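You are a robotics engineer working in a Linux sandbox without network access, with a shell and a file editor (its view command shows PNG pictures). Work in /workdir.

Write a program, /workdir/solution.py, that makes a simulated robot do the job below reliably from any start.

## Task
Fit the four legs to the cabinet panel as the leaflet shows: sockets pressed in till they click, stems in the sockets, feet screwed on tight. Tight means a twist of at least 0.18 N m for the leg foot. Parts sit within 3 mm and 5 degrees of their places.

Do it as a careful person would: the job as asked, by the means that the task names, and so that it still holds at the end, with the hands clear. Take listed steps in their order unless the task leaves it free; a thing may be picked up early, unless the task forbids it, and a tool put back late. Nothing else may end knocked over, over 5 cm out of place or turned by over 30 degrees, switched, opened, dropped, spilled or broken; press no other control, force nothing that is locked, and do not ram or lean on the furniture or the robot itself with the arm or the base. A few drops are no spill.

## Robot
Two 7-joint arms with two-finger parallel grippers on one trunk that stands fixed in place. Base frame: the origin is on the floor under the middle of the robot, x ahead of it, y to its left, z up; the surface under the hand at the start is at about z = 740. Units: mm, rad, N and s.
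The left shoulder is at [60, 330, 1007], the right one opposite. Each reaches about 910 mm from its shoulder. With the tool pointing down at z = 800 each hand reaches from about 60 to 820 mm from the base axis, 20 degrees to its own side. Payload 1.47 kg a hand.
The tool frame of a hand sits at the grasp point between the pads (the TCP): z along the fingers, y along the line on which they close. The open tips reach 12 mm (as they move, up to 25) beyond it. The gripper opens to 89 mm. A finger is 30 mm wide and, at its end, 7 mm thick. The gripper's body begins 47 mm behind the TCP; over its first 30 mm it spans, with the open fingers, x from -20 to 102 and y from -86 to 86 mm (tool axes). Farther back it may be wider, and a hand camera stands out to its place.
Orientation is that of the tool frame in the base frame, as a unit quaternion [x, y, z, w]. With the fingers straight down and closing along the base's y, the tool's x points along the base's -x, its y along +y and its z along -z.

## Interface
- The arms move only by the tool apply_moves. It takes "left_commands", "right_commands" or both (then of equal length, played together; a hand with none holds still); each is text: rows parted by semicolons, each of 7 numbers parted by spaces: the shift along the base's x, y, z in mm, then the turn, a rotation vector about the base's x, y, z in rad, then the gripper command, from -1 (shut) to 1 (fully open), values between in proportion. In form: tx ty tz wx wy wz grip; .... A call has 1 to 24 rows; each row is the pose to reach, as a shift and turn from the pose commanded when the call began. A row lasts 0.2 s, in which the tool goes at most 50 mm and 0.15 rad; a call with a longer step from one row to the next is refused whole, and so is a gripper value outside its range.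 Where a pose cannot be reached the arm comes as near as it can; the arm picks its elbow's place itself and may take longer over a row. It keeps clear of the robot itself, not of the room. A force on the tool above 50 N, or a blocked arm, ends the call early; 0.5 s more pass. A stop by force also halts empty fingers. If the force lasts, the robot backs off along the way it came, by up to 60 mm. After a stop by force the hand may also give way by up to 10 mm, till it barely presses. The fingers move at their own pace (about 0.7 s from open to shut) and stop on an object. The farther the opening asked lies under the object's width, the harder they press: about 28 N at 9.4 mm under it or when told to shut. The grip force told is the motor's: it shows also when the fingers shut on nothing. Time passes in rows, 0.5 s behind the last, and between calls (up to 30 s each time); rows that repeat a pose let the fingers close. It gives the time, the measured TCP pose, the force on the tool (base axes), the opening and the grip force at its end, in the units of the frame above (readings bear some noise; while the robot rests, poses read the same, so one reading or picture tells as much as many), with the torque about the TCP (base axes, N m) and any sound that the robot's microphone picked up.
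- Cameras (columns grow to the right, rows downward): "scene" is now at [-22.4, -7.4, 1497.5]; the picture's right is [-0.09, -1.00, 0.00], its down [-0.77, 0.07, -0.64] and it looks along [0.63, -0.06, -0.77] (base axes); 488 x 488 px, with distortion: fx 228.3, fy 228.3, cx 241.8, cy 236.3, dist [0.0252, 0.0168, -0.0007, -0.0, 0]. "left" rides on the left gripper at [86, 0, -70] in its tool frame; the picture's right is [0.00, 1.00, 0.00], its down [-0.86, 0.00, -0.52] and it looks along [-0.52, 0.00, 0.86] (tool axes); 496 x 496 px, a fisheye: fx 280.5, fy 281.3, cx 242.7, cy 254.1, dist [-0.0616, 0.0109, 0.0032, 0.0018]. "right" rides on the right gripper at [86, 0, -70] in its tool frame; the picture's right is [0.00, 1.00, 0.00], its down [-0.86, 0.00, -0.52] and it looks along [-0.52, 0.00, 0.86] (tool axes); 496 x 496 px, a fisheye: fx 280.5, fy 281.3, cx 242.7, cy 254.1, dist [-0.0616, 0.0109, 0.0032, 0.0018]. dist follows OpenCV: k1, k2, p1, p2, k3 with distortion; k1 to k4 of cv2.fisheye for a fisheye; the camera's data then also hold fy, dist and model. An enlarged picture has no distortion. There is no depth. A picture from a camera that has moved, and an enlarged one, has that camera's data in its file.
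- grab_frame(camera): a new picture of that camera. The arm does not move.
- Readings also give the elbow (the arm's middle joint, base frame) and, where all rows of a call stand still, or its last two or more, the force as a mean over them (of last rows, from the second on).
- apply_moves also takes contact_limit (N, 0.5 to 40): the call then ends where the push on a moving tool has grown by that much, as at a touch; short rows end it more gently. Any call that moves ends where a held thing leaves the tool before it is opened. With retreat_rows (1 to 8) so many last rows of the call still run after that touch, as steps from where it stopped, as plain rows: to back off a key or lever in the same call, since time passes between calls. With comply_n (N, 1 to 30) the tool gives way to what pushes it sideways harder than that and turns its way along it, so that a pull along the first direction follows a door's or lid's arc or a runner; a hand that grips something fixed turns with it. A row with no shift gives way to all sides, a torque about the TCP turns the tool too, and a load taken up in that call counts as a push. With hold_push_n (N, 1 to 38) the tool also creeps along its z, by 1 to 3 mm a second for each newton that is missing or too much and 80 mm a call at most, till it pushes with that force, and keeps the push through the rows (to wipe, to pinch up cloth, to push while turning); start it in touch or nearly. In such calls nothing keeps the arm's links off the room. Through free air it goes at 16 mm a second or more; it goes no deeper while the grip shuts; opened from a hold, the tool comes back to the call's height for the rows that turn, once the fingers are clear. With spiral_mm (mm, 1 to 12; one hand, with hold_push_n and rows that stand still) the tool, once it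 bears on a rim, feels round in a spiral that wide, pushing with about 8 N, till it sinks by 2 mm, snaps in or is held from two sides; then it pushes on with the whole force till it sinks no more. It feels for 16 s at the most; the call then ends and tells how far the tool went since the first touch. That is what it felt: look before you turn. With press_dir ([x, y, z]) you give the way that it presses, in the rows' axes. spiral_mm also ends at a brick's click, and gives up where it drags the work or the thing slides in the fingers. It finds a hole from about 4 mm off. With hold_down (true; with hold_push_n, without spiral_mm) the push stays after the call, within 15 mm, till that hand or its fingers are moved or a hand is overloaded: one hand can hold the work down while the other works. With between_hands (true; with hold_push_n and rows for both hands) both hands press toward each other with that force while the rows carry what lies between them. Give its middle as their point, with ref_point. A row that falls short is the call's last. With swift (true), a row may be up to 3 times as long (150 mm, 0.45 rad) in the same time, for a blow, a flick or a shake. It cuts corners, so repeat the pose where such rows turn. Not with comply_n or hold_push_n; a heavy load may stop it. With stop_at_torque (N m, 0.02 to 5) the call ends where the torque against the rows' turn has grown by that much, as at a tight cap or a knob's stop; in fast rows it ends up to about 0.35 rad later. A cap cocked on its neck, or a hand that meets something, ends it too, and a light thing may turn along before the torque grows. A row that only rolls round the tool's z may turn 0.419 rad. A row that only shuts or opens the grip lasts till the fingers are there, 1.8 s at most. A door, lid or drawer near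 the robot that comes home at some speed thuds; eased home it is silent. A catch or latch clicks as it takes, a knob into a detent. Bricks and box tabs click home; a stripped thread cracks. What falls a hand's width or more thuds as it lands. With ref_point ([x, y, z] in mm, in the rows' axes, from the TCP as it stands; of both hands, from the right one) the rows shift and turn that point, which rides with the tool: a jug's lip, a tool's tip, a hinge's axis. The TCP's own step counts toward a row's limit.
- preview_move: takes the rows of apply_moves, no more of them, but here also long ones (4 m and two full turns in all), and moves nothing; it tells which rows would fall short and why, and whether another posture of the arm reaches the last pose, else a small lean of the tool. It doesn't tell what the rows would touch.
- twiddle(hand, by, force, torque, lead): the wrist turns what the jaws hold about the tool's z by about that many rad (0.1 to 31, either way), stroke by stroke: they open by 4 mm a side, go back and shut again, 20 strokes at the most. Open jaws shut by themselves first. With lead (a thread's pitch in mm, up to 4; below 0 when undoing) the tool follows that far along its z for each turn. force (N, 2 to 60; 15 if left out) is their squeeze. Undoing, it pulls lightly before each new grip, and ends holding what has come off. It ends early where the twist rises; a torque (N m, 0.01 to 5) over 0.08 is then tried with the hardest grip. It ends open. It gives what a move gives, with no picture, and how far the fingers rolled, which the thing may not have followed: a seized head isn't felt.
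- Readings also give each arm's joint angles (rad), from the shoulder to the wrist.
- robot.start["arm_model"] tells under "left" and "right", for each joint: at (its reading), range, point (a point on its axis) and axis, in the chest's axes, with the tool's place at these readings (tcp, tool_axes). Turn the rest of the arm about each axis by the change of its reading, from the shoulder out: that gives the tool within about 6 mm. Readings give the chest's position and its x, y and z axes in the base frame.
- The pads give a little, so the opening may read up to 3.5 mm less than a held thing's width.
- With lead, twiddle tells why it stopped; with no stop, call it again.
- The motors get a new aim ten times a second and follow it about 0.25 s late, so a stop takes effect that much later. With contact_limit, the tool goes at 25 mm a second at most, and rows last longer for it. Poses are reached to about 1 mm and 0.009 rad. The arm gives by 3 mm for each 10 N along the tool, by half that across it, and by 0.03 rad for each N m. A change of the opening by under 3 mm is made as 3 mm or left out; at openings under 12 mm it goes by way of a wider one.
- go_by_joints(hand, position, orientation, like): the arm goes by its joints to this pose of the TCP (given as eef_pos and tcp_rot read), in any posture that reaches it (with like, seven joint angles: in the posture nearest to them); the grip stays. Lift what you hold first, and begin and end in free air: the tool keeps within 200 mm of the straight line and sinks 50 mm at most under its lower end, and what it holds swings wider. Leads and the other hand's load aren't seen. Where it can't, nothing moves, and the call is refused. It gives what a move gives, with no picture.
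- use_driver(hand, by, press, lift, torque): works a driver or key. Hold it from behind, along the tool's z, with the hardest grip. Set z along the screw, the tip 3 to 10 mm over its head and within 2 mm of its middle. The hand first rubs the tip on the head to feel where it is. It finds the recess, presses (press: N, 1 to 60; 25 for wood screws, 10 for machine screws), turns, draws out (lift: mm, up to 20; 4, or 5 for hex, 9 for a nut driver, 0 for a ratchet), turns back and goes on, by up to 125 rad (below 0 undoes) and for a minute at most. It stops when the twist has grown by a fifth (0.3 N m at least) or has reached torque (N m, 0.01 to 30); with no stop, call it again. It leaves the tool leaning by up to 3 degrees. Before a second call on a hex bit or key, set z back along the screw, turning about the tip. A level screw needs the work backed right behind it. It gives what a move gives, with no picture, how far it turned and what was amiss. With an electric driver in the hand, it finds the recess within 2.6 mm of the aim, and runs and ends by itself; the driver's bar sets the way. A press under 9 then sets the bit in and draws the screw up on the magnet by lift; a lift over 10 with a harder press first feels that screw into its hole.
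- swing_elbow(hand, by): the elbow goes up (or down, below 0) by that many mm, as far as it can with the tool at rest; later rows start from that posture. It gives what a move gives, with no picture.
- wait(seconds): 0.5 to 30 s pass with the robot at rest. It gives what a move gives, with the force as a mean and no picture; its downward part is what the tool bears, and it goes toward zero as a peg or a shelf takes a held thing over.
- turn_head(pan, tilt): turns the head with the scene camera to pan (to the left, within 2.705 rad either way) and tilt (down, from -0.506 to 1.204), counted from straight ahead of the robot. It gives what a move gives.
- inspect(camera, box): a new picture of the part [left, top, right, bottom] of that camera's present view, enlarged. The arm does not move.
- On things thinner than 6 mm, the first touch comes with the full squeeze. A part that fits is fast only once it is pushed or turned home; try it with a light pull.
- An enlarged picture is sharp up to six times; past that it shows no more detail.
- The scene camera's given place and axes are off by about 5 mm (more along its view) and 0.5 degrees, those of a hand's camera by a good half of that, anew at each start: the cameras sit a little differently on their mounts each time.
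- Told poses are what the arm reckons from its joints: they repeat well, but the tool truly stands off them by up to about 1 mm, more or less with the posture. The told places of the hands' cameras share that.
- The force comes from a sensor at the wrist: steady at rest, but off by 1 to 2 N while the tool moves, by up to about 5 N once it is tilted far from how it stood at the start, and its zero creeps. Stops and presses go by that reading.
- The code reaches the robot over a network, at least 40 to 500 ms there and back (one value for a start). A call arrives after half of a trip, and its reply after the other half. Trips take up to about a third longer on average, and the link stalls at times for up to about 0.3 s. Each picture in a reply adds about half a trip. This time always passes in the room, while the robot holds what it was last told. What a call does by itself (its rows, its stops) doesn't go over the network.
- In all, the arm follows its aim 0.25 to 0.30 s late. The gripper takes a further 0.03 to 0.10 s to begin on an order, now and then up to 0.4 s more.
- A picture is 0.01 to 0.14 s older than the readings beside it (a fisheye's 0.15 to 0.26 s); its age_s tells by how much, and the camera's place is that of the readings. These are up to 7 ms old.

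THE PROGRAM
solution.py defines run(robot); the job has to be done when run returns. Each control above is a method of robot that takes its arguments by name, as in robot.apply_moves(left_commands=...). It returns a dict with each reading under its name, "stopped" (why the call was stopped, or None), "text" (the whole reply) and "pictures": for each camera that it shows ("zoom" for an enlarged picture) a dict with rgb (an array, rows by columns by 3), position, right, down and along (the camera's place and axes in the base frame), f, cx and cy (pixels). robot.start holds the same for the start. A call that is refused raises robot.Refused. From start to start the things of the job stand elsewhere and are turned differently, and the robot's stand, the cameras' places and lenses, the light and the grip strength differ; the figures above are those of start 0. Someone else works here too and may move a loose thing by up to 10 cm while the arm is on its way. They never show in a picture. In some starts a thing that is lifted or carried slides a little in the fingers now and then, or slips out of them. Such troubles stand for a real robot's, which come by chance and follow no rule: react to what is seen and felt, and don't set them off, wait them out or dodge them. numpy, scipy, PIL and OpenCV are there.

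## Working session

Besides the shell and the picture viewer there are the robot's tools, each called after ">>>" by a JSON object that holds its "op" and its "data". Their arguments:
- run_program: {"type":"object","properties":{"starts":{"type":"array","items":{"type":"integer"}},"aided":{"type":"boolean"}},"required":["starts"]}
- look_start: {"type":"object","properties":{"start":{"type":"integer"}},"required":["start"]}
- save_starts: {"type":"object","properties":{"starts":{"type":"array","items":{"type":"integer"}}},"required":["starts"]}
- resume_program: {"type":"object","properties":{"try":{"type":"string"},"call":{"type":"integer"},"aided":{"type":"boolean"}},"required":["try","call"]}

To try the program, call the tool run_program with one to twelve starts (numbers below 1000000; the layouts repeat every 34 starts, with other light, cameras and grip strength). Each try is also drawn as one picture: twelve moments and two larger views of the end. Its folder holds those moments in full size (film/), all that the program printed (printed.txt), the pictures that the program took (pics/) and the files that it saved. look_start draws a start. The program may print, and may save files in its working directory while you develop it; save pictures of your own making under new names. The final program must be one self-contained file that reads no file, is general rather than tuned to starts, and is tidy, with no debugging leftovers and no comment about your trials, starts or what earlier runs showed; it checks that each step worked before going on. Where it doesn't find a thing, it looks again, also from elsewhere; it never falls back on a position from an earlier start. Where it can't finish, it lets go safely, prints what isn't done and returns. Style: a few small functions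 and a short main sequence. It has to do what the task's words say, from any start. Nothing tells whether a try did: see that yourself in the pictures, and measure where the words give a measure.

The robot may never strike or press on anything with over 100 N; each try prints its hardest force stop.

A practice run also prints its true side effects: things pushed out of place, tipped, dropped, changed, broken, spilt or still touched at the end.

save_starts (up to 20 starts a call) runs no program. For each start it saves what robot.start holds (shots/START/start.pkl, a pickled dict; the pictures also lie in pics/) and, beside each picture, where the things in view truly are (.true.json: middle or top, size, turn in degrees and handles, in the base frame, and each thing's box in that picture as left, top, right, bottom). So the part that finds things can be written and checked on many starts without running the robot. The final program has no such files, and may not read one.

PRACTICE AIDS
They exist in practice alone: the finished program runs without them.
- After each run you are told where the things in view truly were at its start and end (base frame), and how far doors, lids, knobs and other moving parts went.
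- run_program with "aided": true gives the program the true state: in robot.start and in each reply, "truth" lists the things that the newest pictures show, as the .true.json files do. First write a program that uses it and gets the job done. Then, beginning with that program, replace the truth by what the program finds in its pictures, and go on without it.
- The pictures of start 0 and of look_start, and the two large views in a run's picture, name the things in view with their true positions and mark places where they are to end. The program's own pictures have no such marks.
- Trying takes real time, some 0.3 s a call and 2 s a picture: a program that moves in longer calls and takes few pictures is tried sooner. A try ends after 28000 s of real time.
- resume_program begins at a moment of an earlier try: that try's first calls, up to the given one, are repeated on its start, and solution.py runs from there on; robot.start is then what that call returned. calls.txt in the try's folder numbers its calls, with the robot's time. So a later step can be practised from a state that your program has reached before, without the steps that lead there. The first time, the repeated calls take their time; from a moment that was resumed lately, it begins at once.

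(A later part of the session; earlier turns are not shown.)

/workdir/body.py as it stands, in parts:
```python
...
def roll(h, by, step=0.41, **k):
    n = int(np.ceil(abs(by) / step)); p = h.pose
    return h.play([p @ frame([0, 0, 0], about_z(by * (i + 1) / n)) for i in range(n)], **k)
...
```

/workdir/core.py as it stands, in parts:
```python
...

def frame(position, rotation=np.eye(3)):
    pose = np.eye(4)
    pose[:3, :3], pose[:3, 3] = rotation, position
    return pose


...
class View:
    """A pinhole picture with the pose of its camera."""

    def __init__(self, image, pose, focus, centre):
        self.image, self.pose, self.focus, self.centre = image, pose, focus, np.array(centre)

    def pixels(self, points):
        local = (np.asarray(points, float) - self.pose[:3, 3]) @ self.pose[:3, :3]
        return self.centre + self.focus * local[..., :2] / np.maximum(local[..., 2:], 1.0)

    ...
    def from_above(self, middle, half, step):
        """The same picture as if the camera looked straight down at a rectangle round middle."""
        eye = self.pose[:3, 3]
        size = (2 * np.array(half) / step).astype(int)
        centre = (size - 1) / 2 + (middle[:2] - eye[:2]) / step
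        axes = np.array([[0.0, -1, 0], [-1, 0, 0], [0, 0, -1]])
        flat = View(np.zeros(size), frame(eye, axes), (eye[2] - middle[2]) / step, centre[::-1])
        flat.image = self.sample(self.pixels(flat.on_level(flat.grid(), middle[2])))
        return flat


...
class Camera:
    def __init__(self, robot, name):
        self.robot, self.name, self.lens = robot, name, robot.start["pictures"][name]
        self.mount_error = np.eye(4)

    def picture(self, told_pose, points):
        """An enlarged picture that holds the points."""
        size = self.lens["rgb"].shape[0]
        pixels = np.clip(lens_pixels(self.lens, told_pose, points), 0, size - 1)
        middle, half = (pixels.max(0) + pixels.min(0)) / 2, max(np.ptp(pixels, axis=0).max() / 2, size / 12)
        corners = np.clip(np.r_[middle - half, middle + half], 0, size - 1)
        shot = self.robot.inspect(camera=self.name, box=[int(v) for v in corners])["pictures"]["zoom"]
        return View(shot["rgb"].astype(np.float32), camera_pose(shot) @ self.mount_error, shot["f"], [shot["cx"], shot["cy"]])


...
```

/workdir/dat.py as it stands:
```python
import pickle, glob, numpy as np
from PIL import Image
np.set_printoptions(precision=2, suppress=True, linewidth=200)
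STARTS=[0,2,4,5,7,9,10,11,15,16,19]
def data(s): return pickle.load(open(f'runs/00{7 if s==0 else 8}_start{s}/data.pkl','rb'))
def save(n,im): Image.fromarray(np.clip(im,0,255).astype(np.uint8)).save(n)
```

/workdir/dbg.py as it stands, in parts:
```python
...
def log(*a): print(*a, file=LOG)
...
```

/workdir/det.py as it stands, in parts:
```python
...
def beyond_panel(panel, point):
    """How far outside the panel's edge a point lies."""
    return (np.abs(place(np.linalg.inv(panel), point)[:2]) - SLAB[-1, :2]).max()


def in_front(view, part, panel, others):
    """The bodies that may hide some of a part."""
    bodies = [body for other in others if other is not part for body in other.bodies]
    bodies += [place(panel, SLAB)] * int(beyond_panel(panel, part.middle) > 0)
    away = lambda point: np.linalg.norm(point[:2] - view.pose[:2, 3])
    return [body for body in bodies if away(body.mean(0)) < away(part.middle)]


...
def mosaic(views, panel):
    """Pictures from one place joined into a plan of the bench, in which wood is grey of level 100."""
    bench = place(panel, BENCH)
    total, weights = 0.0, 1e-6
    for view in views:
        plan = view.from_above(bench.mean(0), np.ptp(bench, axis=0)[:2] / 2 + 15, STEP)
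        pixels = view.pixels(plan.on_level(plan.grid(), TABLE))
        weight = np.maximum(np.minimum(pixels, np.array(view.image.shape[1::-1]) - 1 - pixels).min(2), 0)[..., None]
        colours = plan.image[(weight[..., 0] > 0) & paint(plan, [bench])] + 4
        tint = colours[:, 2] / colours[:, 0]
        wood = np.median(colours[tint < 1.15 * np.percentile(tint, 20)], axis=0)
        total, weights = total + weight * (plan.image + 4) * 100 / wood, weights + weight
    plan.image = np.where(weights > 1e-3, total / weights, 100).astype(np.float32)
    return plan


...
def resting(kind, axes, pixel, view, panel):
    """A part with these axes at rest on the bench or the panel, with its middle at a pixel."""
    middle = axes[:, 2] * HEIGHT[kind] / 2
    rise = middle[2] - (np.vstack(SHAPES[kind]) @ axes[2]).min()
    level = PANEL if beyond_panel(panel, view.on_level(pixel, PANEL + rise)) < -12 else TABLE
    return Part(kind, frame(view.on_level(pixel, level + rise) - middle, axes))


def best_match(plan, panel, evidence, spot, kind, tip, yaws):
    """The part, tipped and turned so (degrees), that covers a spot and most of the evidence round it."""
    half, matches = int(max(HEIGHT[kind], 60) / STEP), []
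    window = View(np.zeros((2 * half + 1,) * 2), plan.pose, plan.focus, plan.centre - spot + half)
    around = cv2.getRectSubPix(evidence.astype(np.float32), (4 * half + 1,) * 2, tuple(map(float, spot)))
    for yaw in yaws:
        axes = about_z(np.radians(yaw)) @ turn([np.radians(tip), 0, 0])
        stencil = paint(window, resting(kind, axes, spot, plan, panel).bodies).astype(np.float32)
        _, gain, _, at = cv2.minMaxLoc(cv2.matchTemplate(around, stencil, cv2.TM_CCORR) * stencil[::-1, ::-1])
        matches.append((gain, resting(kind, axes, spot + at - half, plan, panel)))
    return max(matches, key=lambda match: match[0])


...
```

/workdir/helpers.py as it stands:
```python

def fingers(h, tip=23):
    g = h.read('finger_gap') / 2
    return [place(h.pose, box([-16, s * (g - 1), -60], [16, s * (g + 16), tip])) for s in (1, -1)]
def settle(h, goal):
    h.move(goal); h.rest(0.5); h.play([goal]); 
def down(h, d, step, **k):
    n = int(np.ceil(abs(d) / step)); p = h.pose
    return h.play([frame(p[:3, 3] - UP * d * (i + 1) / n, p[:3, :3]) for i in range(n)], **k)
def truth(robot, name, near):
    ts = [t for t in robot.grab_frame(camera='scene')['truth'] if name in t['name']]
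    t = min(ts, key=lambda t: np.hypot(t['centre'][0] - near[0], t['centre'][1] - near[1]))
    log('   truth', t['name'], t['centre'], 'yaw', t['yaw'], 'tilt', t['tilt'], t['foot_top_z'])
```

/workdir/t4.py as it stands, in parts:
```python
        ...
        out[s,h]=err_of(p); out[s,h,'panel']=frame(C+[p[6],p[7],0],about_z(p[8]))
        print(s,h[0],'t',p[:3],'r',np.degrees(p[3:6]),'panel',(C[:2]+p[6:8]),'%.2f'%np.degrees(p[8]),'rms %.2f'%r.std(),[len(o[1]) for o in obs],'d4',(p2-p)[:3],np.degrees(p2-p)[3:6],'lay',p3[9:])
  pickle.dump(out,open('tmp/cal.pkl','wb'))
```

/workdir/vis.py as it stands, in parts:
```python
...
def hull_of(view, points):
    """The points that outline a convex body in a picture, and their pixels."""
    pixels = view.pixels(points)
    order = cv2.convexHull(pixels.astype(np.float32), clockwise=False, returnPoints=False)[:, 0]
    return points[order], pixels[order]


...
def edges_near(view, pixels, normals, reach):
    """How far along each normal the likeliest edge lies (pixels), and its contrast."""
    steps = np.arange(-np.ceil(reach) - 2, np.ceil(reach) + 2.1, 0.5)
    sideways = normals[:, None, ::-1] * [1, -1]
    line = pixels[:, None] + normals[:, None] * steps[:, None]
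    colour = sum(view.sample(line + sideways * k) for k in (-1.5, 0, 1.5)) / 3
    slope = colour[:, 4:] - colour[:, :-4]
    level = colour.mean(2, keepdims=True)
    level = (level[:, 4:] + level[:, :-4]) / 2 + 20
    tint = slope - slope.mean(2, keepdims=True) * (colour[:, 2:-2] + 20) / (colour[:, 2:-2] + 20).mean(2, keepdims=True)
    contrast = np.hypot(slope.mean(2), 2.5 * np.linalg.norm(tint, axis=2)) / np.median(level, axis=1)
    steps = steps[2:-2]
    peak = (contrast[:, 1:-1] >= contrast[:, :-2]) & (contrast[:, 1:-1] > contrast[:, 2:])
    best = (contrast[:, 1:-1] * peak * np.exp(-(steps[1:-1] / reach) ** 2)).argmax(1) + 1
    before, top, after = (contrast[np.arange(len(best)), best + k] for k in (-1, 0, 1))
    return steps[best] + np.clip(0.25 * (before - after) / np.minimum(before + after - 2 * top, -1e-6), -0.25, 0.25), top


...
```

```bash
cd /workdir && mkdir -p old && cp core.py vis.py det.py dbg.py helpers.py old/ && cat > a_geo.py <<'E'
"""Fits four legs (socket, stem, screwed foot) to the cabinet panel. Units: mm, rad, N."""
from itertools import combinations, permutations, product

import cv2
import numpy as np
from scipy.optimize import least_squares
from scipy.spatial.distance import cdist
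from scipy.spatial.transform import Rotation

TABLE = 740.0
PANEL = TABLE + 30.0
UP = np.array([0.0, 0.0, 1.0])


class Trouble(Exception):
    """A step did not work."""


# ---------------------------------------------------------------- geometry

def turn(vector):
    return Rotation.from_rotvec(vector).as_matrix()


def about_z(angle):
    return turn(UP * angle)


def wrap(angle, period=2 * np.pi):
    return (angle + period / 2) % period - period / 2


def heading(vector):
    return np.arctan2(vector[1], vector[0])


def frame(position=(0, 0, 0), rotation=np.eye(3)):
    pose = np.eye(4)
    pose[:3, :3], pose[:3, 3] = rotation, position
    return pose


def place(pose, points):
    return np.asarray(points, float) @ pose[:3, :3].T + pose[:3, 3]


def local(pose, points):
    return (np.asarray(points, float) - pose[:3, 3]) @ pose[:3, :3]


def raised(pose, by):
    return frame(UP * by) @ pose


def tool_axes(yaw, pitch=0.0):
    """Fingers down and closing level; pitch swings the fingertips toward the camera's side."""
    return about_z(yaw) @ turn([0, pitch, 0]) @ np.diag([-1.0, 1.0, -1.0])


def box(low, high):
    return np.array(list(product(*zip(low, high))), float)


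def distance_to(corners, points):
    """How far points lie outside a box."""
    over = np.abs(points - corners.mean(0)) - np.ptp(corners, axis=0) / 2
    return np.linalg.norm(np.maximum(over, 0), axis=-1) + np.minimum(over.max(-1), 0)


def ring(radius, count=40, phase=0.0):
    angles = phase + np.arange(count) * 2 * np.pi / count
    return radius * np.c_[np.cos(angles), np.sin(angles)]


def prism(outline, *levels):
    return np.vstack([np.c_[outline, np.full(len(outline), z)] for z in levels])


def rounded(half_x, half_y, radius):
    corner = ring(radius, 32, np.pi / 32)
    return corner + np.sign(corner) * [half_x - radius, half_y - radius]


# ---------------------------------------------------------------- the things of the job

# In the panel's frame: origin in the middle of its upper face, y along its length.
CORNERS = np.array([[x, y, 0.0] for x in (75, -75) for y in (140, -140)])
HOLES = np.array([corner + [0, y, 0] for corner in CORNERS for y in (0, -26, 26)])
SLAB = box([-120, -190, -18], [120, 190, 0])
FIXTURE = [SLAB, box([-140, -215, -30], [140, 215, -18]), box([-15, 170, -18], [15, 220, 8]), box([-15, -220, -18], [15, -170, 8])]
BENCH = box([-212, -615, -30], [440, 615, -30])

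# In each thing's own frame, origin at its base: convex bodies for its outline, and balls (x, y, z, radius) to keep clear of.
SHAPES = {
    "socket": [np.vstack([prism(rounded(36, 23, 12), 11, 14.5), prism(rounded(35.5, 22.5, 11.5), 15)]),
               np.vstack([prism(ring(21), 15, 34.4), prism(ring(20.4), 35)]), prism(ring(9), 0, 11),
               prism(ring(3.5, 12) + [26, 0], 1, 11), prism(ring(3.5, 12) - [26, 0], 1, 11)],
    "stem": [prism(ring(16.15, 6, np.pi / 6), 0, 20.7), prism(ring(17), 20.7, 84.4),
             np.vstack([prism(ring(13.75), 84.4, 98.5), prism(ring(12.85), 100)])],
    "foot": [prism(ring(18.2), 0, 18.7), np.vstack([prism(ring(26.2), 18.7, 27.7), prism(ring(24.2), 30)])],
    "leaflet": [box([-210, -1, 0], [210, 1, 297])],
}
BALLS = {
    "socket": np.array([[-14, 0, 12, 25], [0, 0, 16, 27], [14, 0, 12, 25]]),
    "stem": np.array([[0, 0, z, 18] for z in range(10, 91, 10)]),
    "foot": np.array([[0, 0, 18, 28]]),
    "leaflet": np.array([[x, 0, z, 15] for x in range(-210, 211, 21) for z in range(0, 298, 27)]),
}
HEIGHT = {kind: np.vstack(shape)[:, 2].max() for kind, shape in SHAPES.items()}
SYMMETRY = {"socket": np.pi, "stem": np.pi / 3, "foot": 1e-6}
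SEAT = {"socket": -10, "stem": 5, "foot": 90}  # height of a fitted part's base over the panel
RIM = {"socket": 0, "stem": 25, "foot": 105}  # height of what a part goes into or onto
WIDTH = {"socket": 42, "stem": 34, "foot": 52}  # where it is gripped
FINGERTIPS = {"socket": 17, "stem": 41, "foot": 4}  # their height over the base of a gripped part


class Part:
    def __init__(self, kind, pose):
        self.kind, self.pose = kind, pose

    @property
    def bodies(self):
        return [place(self.pose, body) for body in SHAPES[self.kind]]

    @property
    def balls(self):
        return np.c_[place(self.pose, BALLS[self.kind][:, :3]), BALLS[self.kind][:, 3]]

    @property
    def middle(self):
        return place(self.pose, UP * HEIGHT[self.kind] / 2)

    @property
    def yaw(self):
        return heading(self.pose[:3, 0])

    @property
    def upright(self):
        return self.pose[2, 2] > 0.95

    def surroundings(self, margin):
        points = np.vstack(self.bodies)
        return box(points.min(0) - [margin, margin, 0], points.max(0) + [margin, margin, 0])
E
cat > b_vis.py <<'E'


# ---------------------------------------------------------------- cameras

class View:
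    """A pinhole picture with the pose of its camera."""

    def __init__(self, image, pose, focus, centre):
        self.image, self.pose, self.focus, self.centre = image, pose, focus, np.array(centre)

    def pixels(self, points):
        points = local(self.pose, points)
        return self.centre + self.focus * points[..., :2] / np.maximum(points[..., 2:], 1.0)

    def on_level(self, pixels, z):
        flat = (np.asarray(pixels, float) - self.centre) / self.focus
        ray = flat @ self.pose[:3, :2].T + self.pose[:3, 2]
        return self.pose[:3, 3] + ray * (z - self.pose[2, 3]) / np.minimum(ray[..., 2:], -1e-3)

    def inset(self, pixels):
        """How far pixels lie inside the picture's border."""
        return np.minimum(pixels, np.array(self.image.shape[1::-1]) - 1 - pixels).min(-1)

    def sample(self, pixels):
        pixels = pixels.astype(np.float32)
        return cv2.remap(self.image, pixels[..., 0], pixels[..., 1], cv2.INTER_LINEAR)

    def grid(self):
        return np.dstack(np.indices(self.image.shape[:2])[::-1])

    def from_above(self, middle, half, step):
        """The same picture as if the camera looked straight down at a rectangle round middle."""
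        eye = self.pose[:3, 3]
        size = (2 * np.array(half) / step).astype(int)
        centre = (size - 1) / 2 + (middle[:2] - eye[:2]) / step
        axes = np.array([[0.0, -1, 0], [-1, 0, 0], [0, 0, -1]])
        flat = View(np.zeros(size), frame(eye, axes), (eye[2] - middle[2]) / step, centre[::-1])
        flat.image = self.sample(self.pixels(flat.on_level(flat.grid(), middle[2])))
        return flat


def camera_pose(picture):
    axes = np.array([picture["right"], picture["down"], picture["along"]]).T
    return frame(picture["position"], Rotation.from_matrix(axes).as_matrix())


class Camera:
    def __init__(self, robot, name):
        self.robot, self.name, self.lens = robot, name, robot.start["pictures"][name]
        self.mount_error = np.eye(4)

    def raw_pixels(self, pose, points):
        """Where points show in the camera's own, distorted picture."""
        points, k = local(pose, points), self.lens["dist"]
        across = np.hypot(points[:, 0], points[:, 1]) + 1e-9
        angle = np.arctan2(across, points[:, 2])
        if self.lens["model"] == "fisheye":
            radius = angle * np.polyval([k[3], k[2], k[1], k[0], 1], angle ** 2)
        else:
            radius = np.tan(np.minimum(angle, 1.0))
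            radius = radius * np.polyval([k[1], k[0], 1], radius ** 2)
        return [self.lens["cx"], self.lens["cy"]] + self.lens["f"] * points[:, :2] * (radius / across)[:, None]

    def picture(self, pose, points):
        """An enlarged picture that holds the points."""
        size = len(self.lens["rgb"])
        pixels = np.clip(self.raw_pixels(pose @ self.mount_error, points), 0, size - 1)
        middle, half = (pixels.max(0) + pixels.min(0)) / 2, max(np.ptp(pixels, axis=0).max() / 2, size / 12)
        corners = [int(edge) for edge in np.clip(np.r_[middle - half, middle + half], 0, size - 1)]
        shot = self.robot.inspect(camera=self.name, box=corners)["pictures"]["zoom"]
        return View(shot["rgb"].astype(np.float32), camera_pose(shot) @ self.mount_error, shot["f"], [shot["cx"], shot["cy"]])


# ---------------------------------------------------------------- the panel's holes

def holes_in(view, middle, half, step):
    """Centres and radii (x, y, r) of the round dark spots on the panel's level."""
    flat = view.from_above(middle, half, step)
    grey = cv2.GaussianBlur(flat.image.mean(2), (0, 0), 0.7)
    white = cv2.morphologyEx(grey, cv2.MORPH_CLOSE, np.ones((2 * int(14 / step) + 1,) * 2, np.uint8))
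    dark = (grey < 0.74 * white) & (white > 0.75 * np.percentile(white, 95))
    found = []
    for contour in cv2.findContours(dark.astype(np.uint8), cv2.RETR_LIST, cv2.CHAIN_APPROX_NONE)[0]:
        if len(contour) * step > 15:
            points = flat.on_level(contour[:, 0], PANEL)[:, :2]
            x, y, _ = np.linalg.lstsq(np.c_[2 * points, np.ones(len(points))], (points ** 2).sum(1), rcond=None)[0]
            radii = np.hypot(*(points - [x, y]).T)
            if radii.std() < 0.1 + 0.45 * step + 0.02 * radii.mean() and 3 < radii.mean() < 12:
                found.append([x, y, radii.mean()])
    return np.array(found).reshape(-1, 3)


def panel_from(spots):
    """The panel's pose, if enough of the spots lie as its holes do."""
    best, most = None, 6
    for (a, b), (c, d) in product(permutations(spots[spots[:, 2] > 7, :2], 2), combinations(CORNERS, 2)):
        axes = about_z(heading(b - a) - heading(d - c))
        pose = frame([*(a + b) / 2, PANEL] - axes @ (c + d) / 2, axes)
        count = (cdist(place(pose, HOLES)[:, :2], spots[:, :2]).min(1) < 9).sum()
        if count > most and axes[0, 0] > 0:
            best, most = pose, count
    return best


def match_holes(spots, panel):
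    """The spots that are holes of the panel, on its level, and those holes' numbers."""
    holes = place(panel, HOLES)[:, :2]
    shifts = [spot - hole for spot in spots[spots[:, 2] > 7, :2] for hole in holes[::3] if np.hypot(*(spot - hole)) < 40]
    if not shifts:
        return np.zeros((0, 3)), np.zeros(0, int)
    apart = cdist(spots[:, :2] - np.median(shifts, axis=0), holes)
    near = apart.min(1) < 7
    return np.c_[spots[near, :2], np.full(near.sum(), PANEL)], apart.argmin(1)[near]


def calibrate(camera, views, panel, leeway, step):
    """Finds how a camera sits off its told pose from the panel's holes; returns the panel's pose, refined within leeway."""
    sightings = [(view, *match_holes(holes_in(view, panel[:3, 3], (150, 220), step), panel)) for view in views]
    if sum(len(numbers) for _, _, numbers in sightings) < 3 + 3 * len(views):
        raise Trouble(f"the {camera.name} camera sees too few of the panel's holes")

    def poses(values):
        return frame(values[:3], turn(values[3:6])), panel @ frame([*values[6:8], 0], about_z(values[8]))

    def misses(values):
        error, moved = poses(values)
        apart = [View(None, view.pose @ error, view.focus, view.centre).on_level(view.pixels(spots), PANEL) - place(moved, HOLES[numbers])
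                 for view, spots, numbers in sightings]
        return np.r_[np.vstack(apart).ravel() / step, values / [8, 8, 8, 0.012, 0.012, 0.012, leeway, leeway, leeway / 300]]

    fit = least_squares(misses, np.zeros(9), loss="soft_l1", x_scale="jac")
    log("calibrate", camera.name, [len(n) for _, _, n in sightings], fit.x[:3], np.degrees(fit.x[3:6]), poses(fit.x)[1][:3, 3], "rms %.2f" % (step * fit.fun[:-9].std()))  # DEV
    error, moved = poses(fit.x)
    camera.mount_error = camera.mount_error @ error
    return moved


# ---------------------------------------------------------------- fitting an outline

def hull_of(view, points):
    """The points that outline a convex body in a picture, and their pixels."""
    pixels = view.pixels(points)
    order = cv2.convexHull(pixels.astype(np.float32), clockwise=False, returnPoints=False)[:, 0]
    return points[order], pixels[order]


def outward(corners):
    """The normals and lengths of a polygon's sides."""
    along = np.roll(corners, -1, 0) - corners
    length = np.linalg.norm(along, axis=1) + 1e-9
    return np.c_[along[:, 1], -along[:, 0]] / length[:, None], length


def within(corners, pixels, margin):
    normals = outward(corners)[0]
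    return (pixels @ normals.T - (corners * normals).sum(1)).max(1) < margin


def silhouette(view, bodies, covers, spacing=4.0):
    """Points along the visible outline of convex bodies, and their outward normals in the picture."""
    hulls = [hull_of(view, body) for body in [*bodies, *covers]]
    found = []
    for points, corners in hulls[:len(bodies)]:
        normals, length = outward(corners)
        ends = np.cumsum(length)
        at = np.arange(spacing / 2, ends[-1], spacing)
        edge = np.searchsorted(ends, at)
        back = ((ends[edge] - at) / length[edge])[:, None]
        samples = points[edge] * back + np.roll(points, -1, 0)[edge] * (1 - back)
        pixels = view.pixels(samples)
        hidden = [within(other, pixels, 1.5) for _, other in hulls if other is not corners]
        found.append(np.c_[samples, normals[edge]][~np.any([view.inset(pixels) < 4, *hidden], axis=0)])
    return np.hsplit(np.vstack(found), [3])


def edges_near(view, pixels, normals, reach):
    """How far along each normal the likeliest edge lies (pixels), and its contrast."""
    steps = np.arange(-np.ceil(reach) - 2, np.ceil(reach) + 2.1, 0.5)
    sideways = normals[:, None, ::-1] * [1, -1]
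    line = pixels[:, None] + normals[:, None] * steps[:, None]
    colour = sum(view.sample(line + sideways * k) for k in (-1.5, 0, 1.5)) / 3 + 20
    slope, between = colour[:, 4:] - colour[:, :-4], colour[:, 2:-2]
    tint = slope - slope.mean(2, keepdims=True) * between / between.mean(2, keepdims=True)
    contrast = np.hypot(slope.mean(2), 2.5 * np.linalg.norm(tint, axis=2)) / np.median(between.mean(2), axis=1, keepdims=True)
    steps = steps[2:-2]
    peak = (contrast[:, 1:-1] >= contrast[:, :-2]) & (contrast[:, 1:-1] > contrast[:, 2:])
    best = (contrast[:, 1:-1] * peak * np.exp(-(steps[1:-1] / reach) ** 2)).argmax(1) + 1
    before, top, after = (contrast[np.arange(len(best)), best + k] for k in (-1, 0, 1))
    return steps[best] + np.clip(0.25 * (before - after) / np.minimum(before + after - 2 * top, -1e-6), -0.25, 0.25), top


def fit_outline(view, part, freedom, covers=(), reach=5.0, axes=np.eye(3)):
    """Moves a part onto the edges in a picture; freedom is its leeway along the axes (mm) and about them (rad).

    Returns the moved part and the share of its outline that lies on an edge."""
    freedom, total = np.array(freedom) + 1e-6, np.zeros(6)
    scale = view.focus / max(local(view.pose, part.middle)[2], 50)
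    for window in np.geomspace(reach * scale, 2.5, 9):
        points, normals = silhouette(view, part.bodies, covers)
        if len(points) < 12:
            return part, 0.0
        pixels, middle = view.pixels(points), part.middle
        miss, contrast = edges_near(view, pixels, normals, window)
        moves = [*axes.T, *(np.cross(axis, points - middle) for axis in axes.T)]
        slopes = np.array([((view.pixels(points + 0.01 * move) - pixels) * normals).sum(1) * 100 for move in moves]).T
        step = np.zeros(6)
        for spread in (window / 2, window / 4, window / 4, window / 4):
            weight = np.minimum(contrast / 0.2, 1) / (1 + ((miss - slopes @ step) / spread) ** 2) ** 2 / spread ** 2 / 4
            step = np.linalg.solve(slopes.T * weight @ slopes + np.diag(freedom ** -2), slopes.T * weight @ miss - total / freedom ** 2)
        total += step
        part = Part(part.kind, frame(middle + axes @ step[:3], turn(axes @ step[3:])) @ frame(-middle) @ part.pose)
    return part, np.mean((np.abs(miss - slopes @ step) < 0.7 + 0.2 * scale) & (contrast > 0.06))


def best_fit(view, part, shifts, freedom, covers, reach, axes=np.eye(3)):
    """The best of the fits that begin at each of the shifts and, for a stem, at each turn of its hexagon."""
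    part, share = max((fit_outline(view, Part(part.kind, frame(shift) @ part.pose), freedom, covers, reach, axes) for shift in shifts),
                      key=lambda fit: fit[1])
    turned = [Part(part.kind, part.pose @ frame(rotation=about_z(angle))) for angle in (0.26, 0.52, 0.79) if part.kind == "stem"]
    return max([(part, share)] + [fit_outline(view, other, freedom, covers, 2, axes) for other in turned], key=lambda fit: fit[1])


# ---------------------------------------------------------------- finding the loose parts

STEP = 1.25  # mm a pixel in a plan of the bench
RESTS = [("socket", 0, range(0, 180, 15)), ("stem", 0, [0]), ("foot", 0, [0]),
         ("socket", 180, range(0, 180, 15)), ("stem", 90, range(0, 360, 15)), ("foot", 180, [0])]
LEVEL = [10, 10, 0, 0, 0, 0.2]  # the leeway of a part that rests on something level


def beyond_panel(panel, point):
    """How far outside the panel's edge a point lies."""
    return (np.abs(local(panel, point)[:2]) - SLAB[-1, :2]).max()


def in_front(view, part, panel, others):
    """The bodies that may hide some of a part."""
    bodies = [body for other in others if other is not part for body in other.bodies]
    bodies += [place(panel, SLAB)] * int(beyond_panel(panel, part.middle) > 0)
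    away = np.linalg.norm([point[:2] - view.pose[:2, 3] for point in [part.middle] + [body.mean(0) for body in bodies]], axis=1)
    return [body for body, distance in zip(bodies, away[1:]) if distance < away[0]]


def paint(view, bodies, grow=0):
    mask = np.zeros(view.image.shape[:2], np.uint8)
    for body in bodies:
        cv2.fillConvexPoly(mask, np.round(hull_of(view, body)[1] * 16).astype(np.int32), 1, shift=4)
    return cv2.dilate(mask, np.ones((2 * grow + 1,) * 2, np.uint8)) > 0


def mosaic(views, panel):
    """Pictures from one place joined into a plan of the bench, in which wood is grey of level 100."""
    bench = place(panel, BENCH)
    total, weights = 0.0, 1e-6
    for view in views:
        plan = view.from_above(bench.mean(0), np.ptp(bench, axis=0)[:2] / 2 + 15, STEP)
        weight = np.maximum(view.inset(view.pixels(plan.on_level(plan.grid(), TABLE))), 0)[..., None]
        colours = plan.image[(weight[..., 0] > 0) & paint(plan, [bench])] + 4
        tint = colours[:, 2] / colours[:, 0]
        wood = np.median(colours[tint < 1.15 * np.percentile(tint, 20)], axis=0)
        total, weights = total + weight * (plan.image + 4) * 100 / wood, weights + weight
    plan.image = np.where(weights > 1e-3, total / weights, 100).astype(np.float32)
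    return plan


def not_wood(plan):
    """Where a plan is off the wood's colour, and its brightness."""
    colour = cv2.GaussianBlur(plan.image, (0, 0), 0.8)
    light = colour.mean(2)
    return (colour[..., 2] > 1.14 * colour[..., 0]) | (light < 42), light


def plastic_in(plan, pale):
    """How much each pixel speaks for a part; where pale things are behind it, a part is the darker."""
    foreign, light = not_wood(plan)
    white = cv2.morphologyEx(light, cv2.MORPH_CLOSE, np.ones((75, 75), np.uint8))
    return np.where(foreign & (light < np.where(pale, 0.85 * white, 135)), 1.0, np.where(pale, -0.3, -2.0))


def resting(kind, axes, pixel, view, panel):
    """A part with these axes at rest on the bench or the panel, with its middle at a pixel."""
    middle = axes[:, 2] * HEIGHT[kind] / 2
    rise = middle[2] - (np.vstack(SHAPES[kind]) @ axes[2]).min()
    level = PANEL if beyond_panel(panel, view.on_level(pixel, PANEL + rise)) < -12 else TABLE
    return Part(kind, frame(view.on_level(pixel, level + rise) - middle, axes))


def best_match(plan, panel, evidence, spot, kind, tip, yaws):
    """The part, tipped and turned so (degrees), that covers a spot and most of the evidence round it."""
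    half, matches = int(max(HEIGHT[kind], 60) / STEP), []
    window = View(np.zeros((2 * half + 1,) * 2), plan.pose, plan.focus, plan.centre - spot + half)
    around = cv2.getRectSubPix(evidence.astype(np.float32), (4 * half + 1,) * 2, tuple(map(float, spot)))
    for yaw in yaws:
        axes = about_z(np.radians(yaw)) @ turn([np.radians(tip), 0, 0])
        stencil = paint(window, resting(kind, axes, spot, plan, panel).bodies).astype(np.float32)
        _, gain, _, at = cv2.minMaxLoc(cv2.matchTemplate(around, stencil, cv2.TM_CCORR) * stencil[::-1, ::-1])
        matches.append((gain, resting(kind, axes, spot + at - half, plan, panel)))
    return max(matches, key=lambda match: match[0])


def find_leaflet(plan, panel):
    foreign, light = not_wood(plan)
    evidence = np.where(foreign, light > 75, -1) * (paint(plan, [place(panel, BENCH)]) & ~paint(plan, [place(panel, SLAB)]))
    leaflet = best_match(plan, panel, evidence, plan.pixels(place(panel, [300, 0, 100])), "leaflet", 25, range(60, 121, 4))[1]
    return fit_outline(plan, leaflet, LEVEL, reach=10)[0]


def part_at(plan, panel, evidence, spot, others):
    """The part that best explains the plastic at a spot, or None."""
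    matches = [best_match(plan, panel, evidence, spot, *rest) for rest in RESTS]
    best, least = None, 250
    for gain, guess in matches:
        if gain > max(0.6 * max(match[0] for match in matches), least):
            part, share = fit_outline(plan, guess, LEVEL, in_front(plan, guess, panel, others))
            score = evidence[paint(plan, part.bodies)].sum() * share ** 2
            if share > 0.6 and score > least:
                best, least = part, score
                part.note = f"{score:.0f}/{share:.2f}"  # DEV
    return best


def find_parts(plan, panel, leaflet, known):
    """Explains the plastic in a plan by further parts, from the camera outward."""
    evidence = plastic_in(plan, paint(plan, [place(panel, SLAB), *leaflet.bodies], 2)) * paint(plan, [place(panel, BENCH)])
    evidence[paint(plan, [body for part in known for body in part.bodies], 2)] = 0
    untried = (cv2.blur(1.0 * (evidence > 0), (15, 15)) > 0.9) & ~paint(plan, leaflet.bodies)
    grid, found = plan.grid(), []
    while untried.any():
        spot = grid[untried][np.linalg.norm(grid[untried] - plan.centre, axis=1).argmin()]
        untried[untried] = np.linalg.norm(grid[untried] - spot, axis=1) > 15 / STEP
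        part = part_at(plan, panel, evidence, spot, known + found)
        if part:
            found.append(part)
            evidence[paint(plan, part.bodies)] = 0
            untried &= ~paint(plan, part.bodies, 4)
    return found
E
python3 - <<'E'
from dat import *
d=data(0)
for x in d['scene']: print(x['pose'][:3,2], x['centre'])
for x in d['left'][:2]: print((np.linalg.inv(x['tool'])@x['pose'])[:3,2], x['centre'])
E
```

```text
[ 0.63 -0.06 -0.77] [234.4 255.2]
[ 0.63 -0.06 -0.77] [-76.9 304.4]
[ 0.63 -0.06 -0.77] [248.9 288.3]
[ 0.63 -0.06 -0.77] [628.5 258.9]
[-0.52  0.    0.86] [287.2 364.2]
[-0.52  0.    0.86] [334.2 433.5]
```

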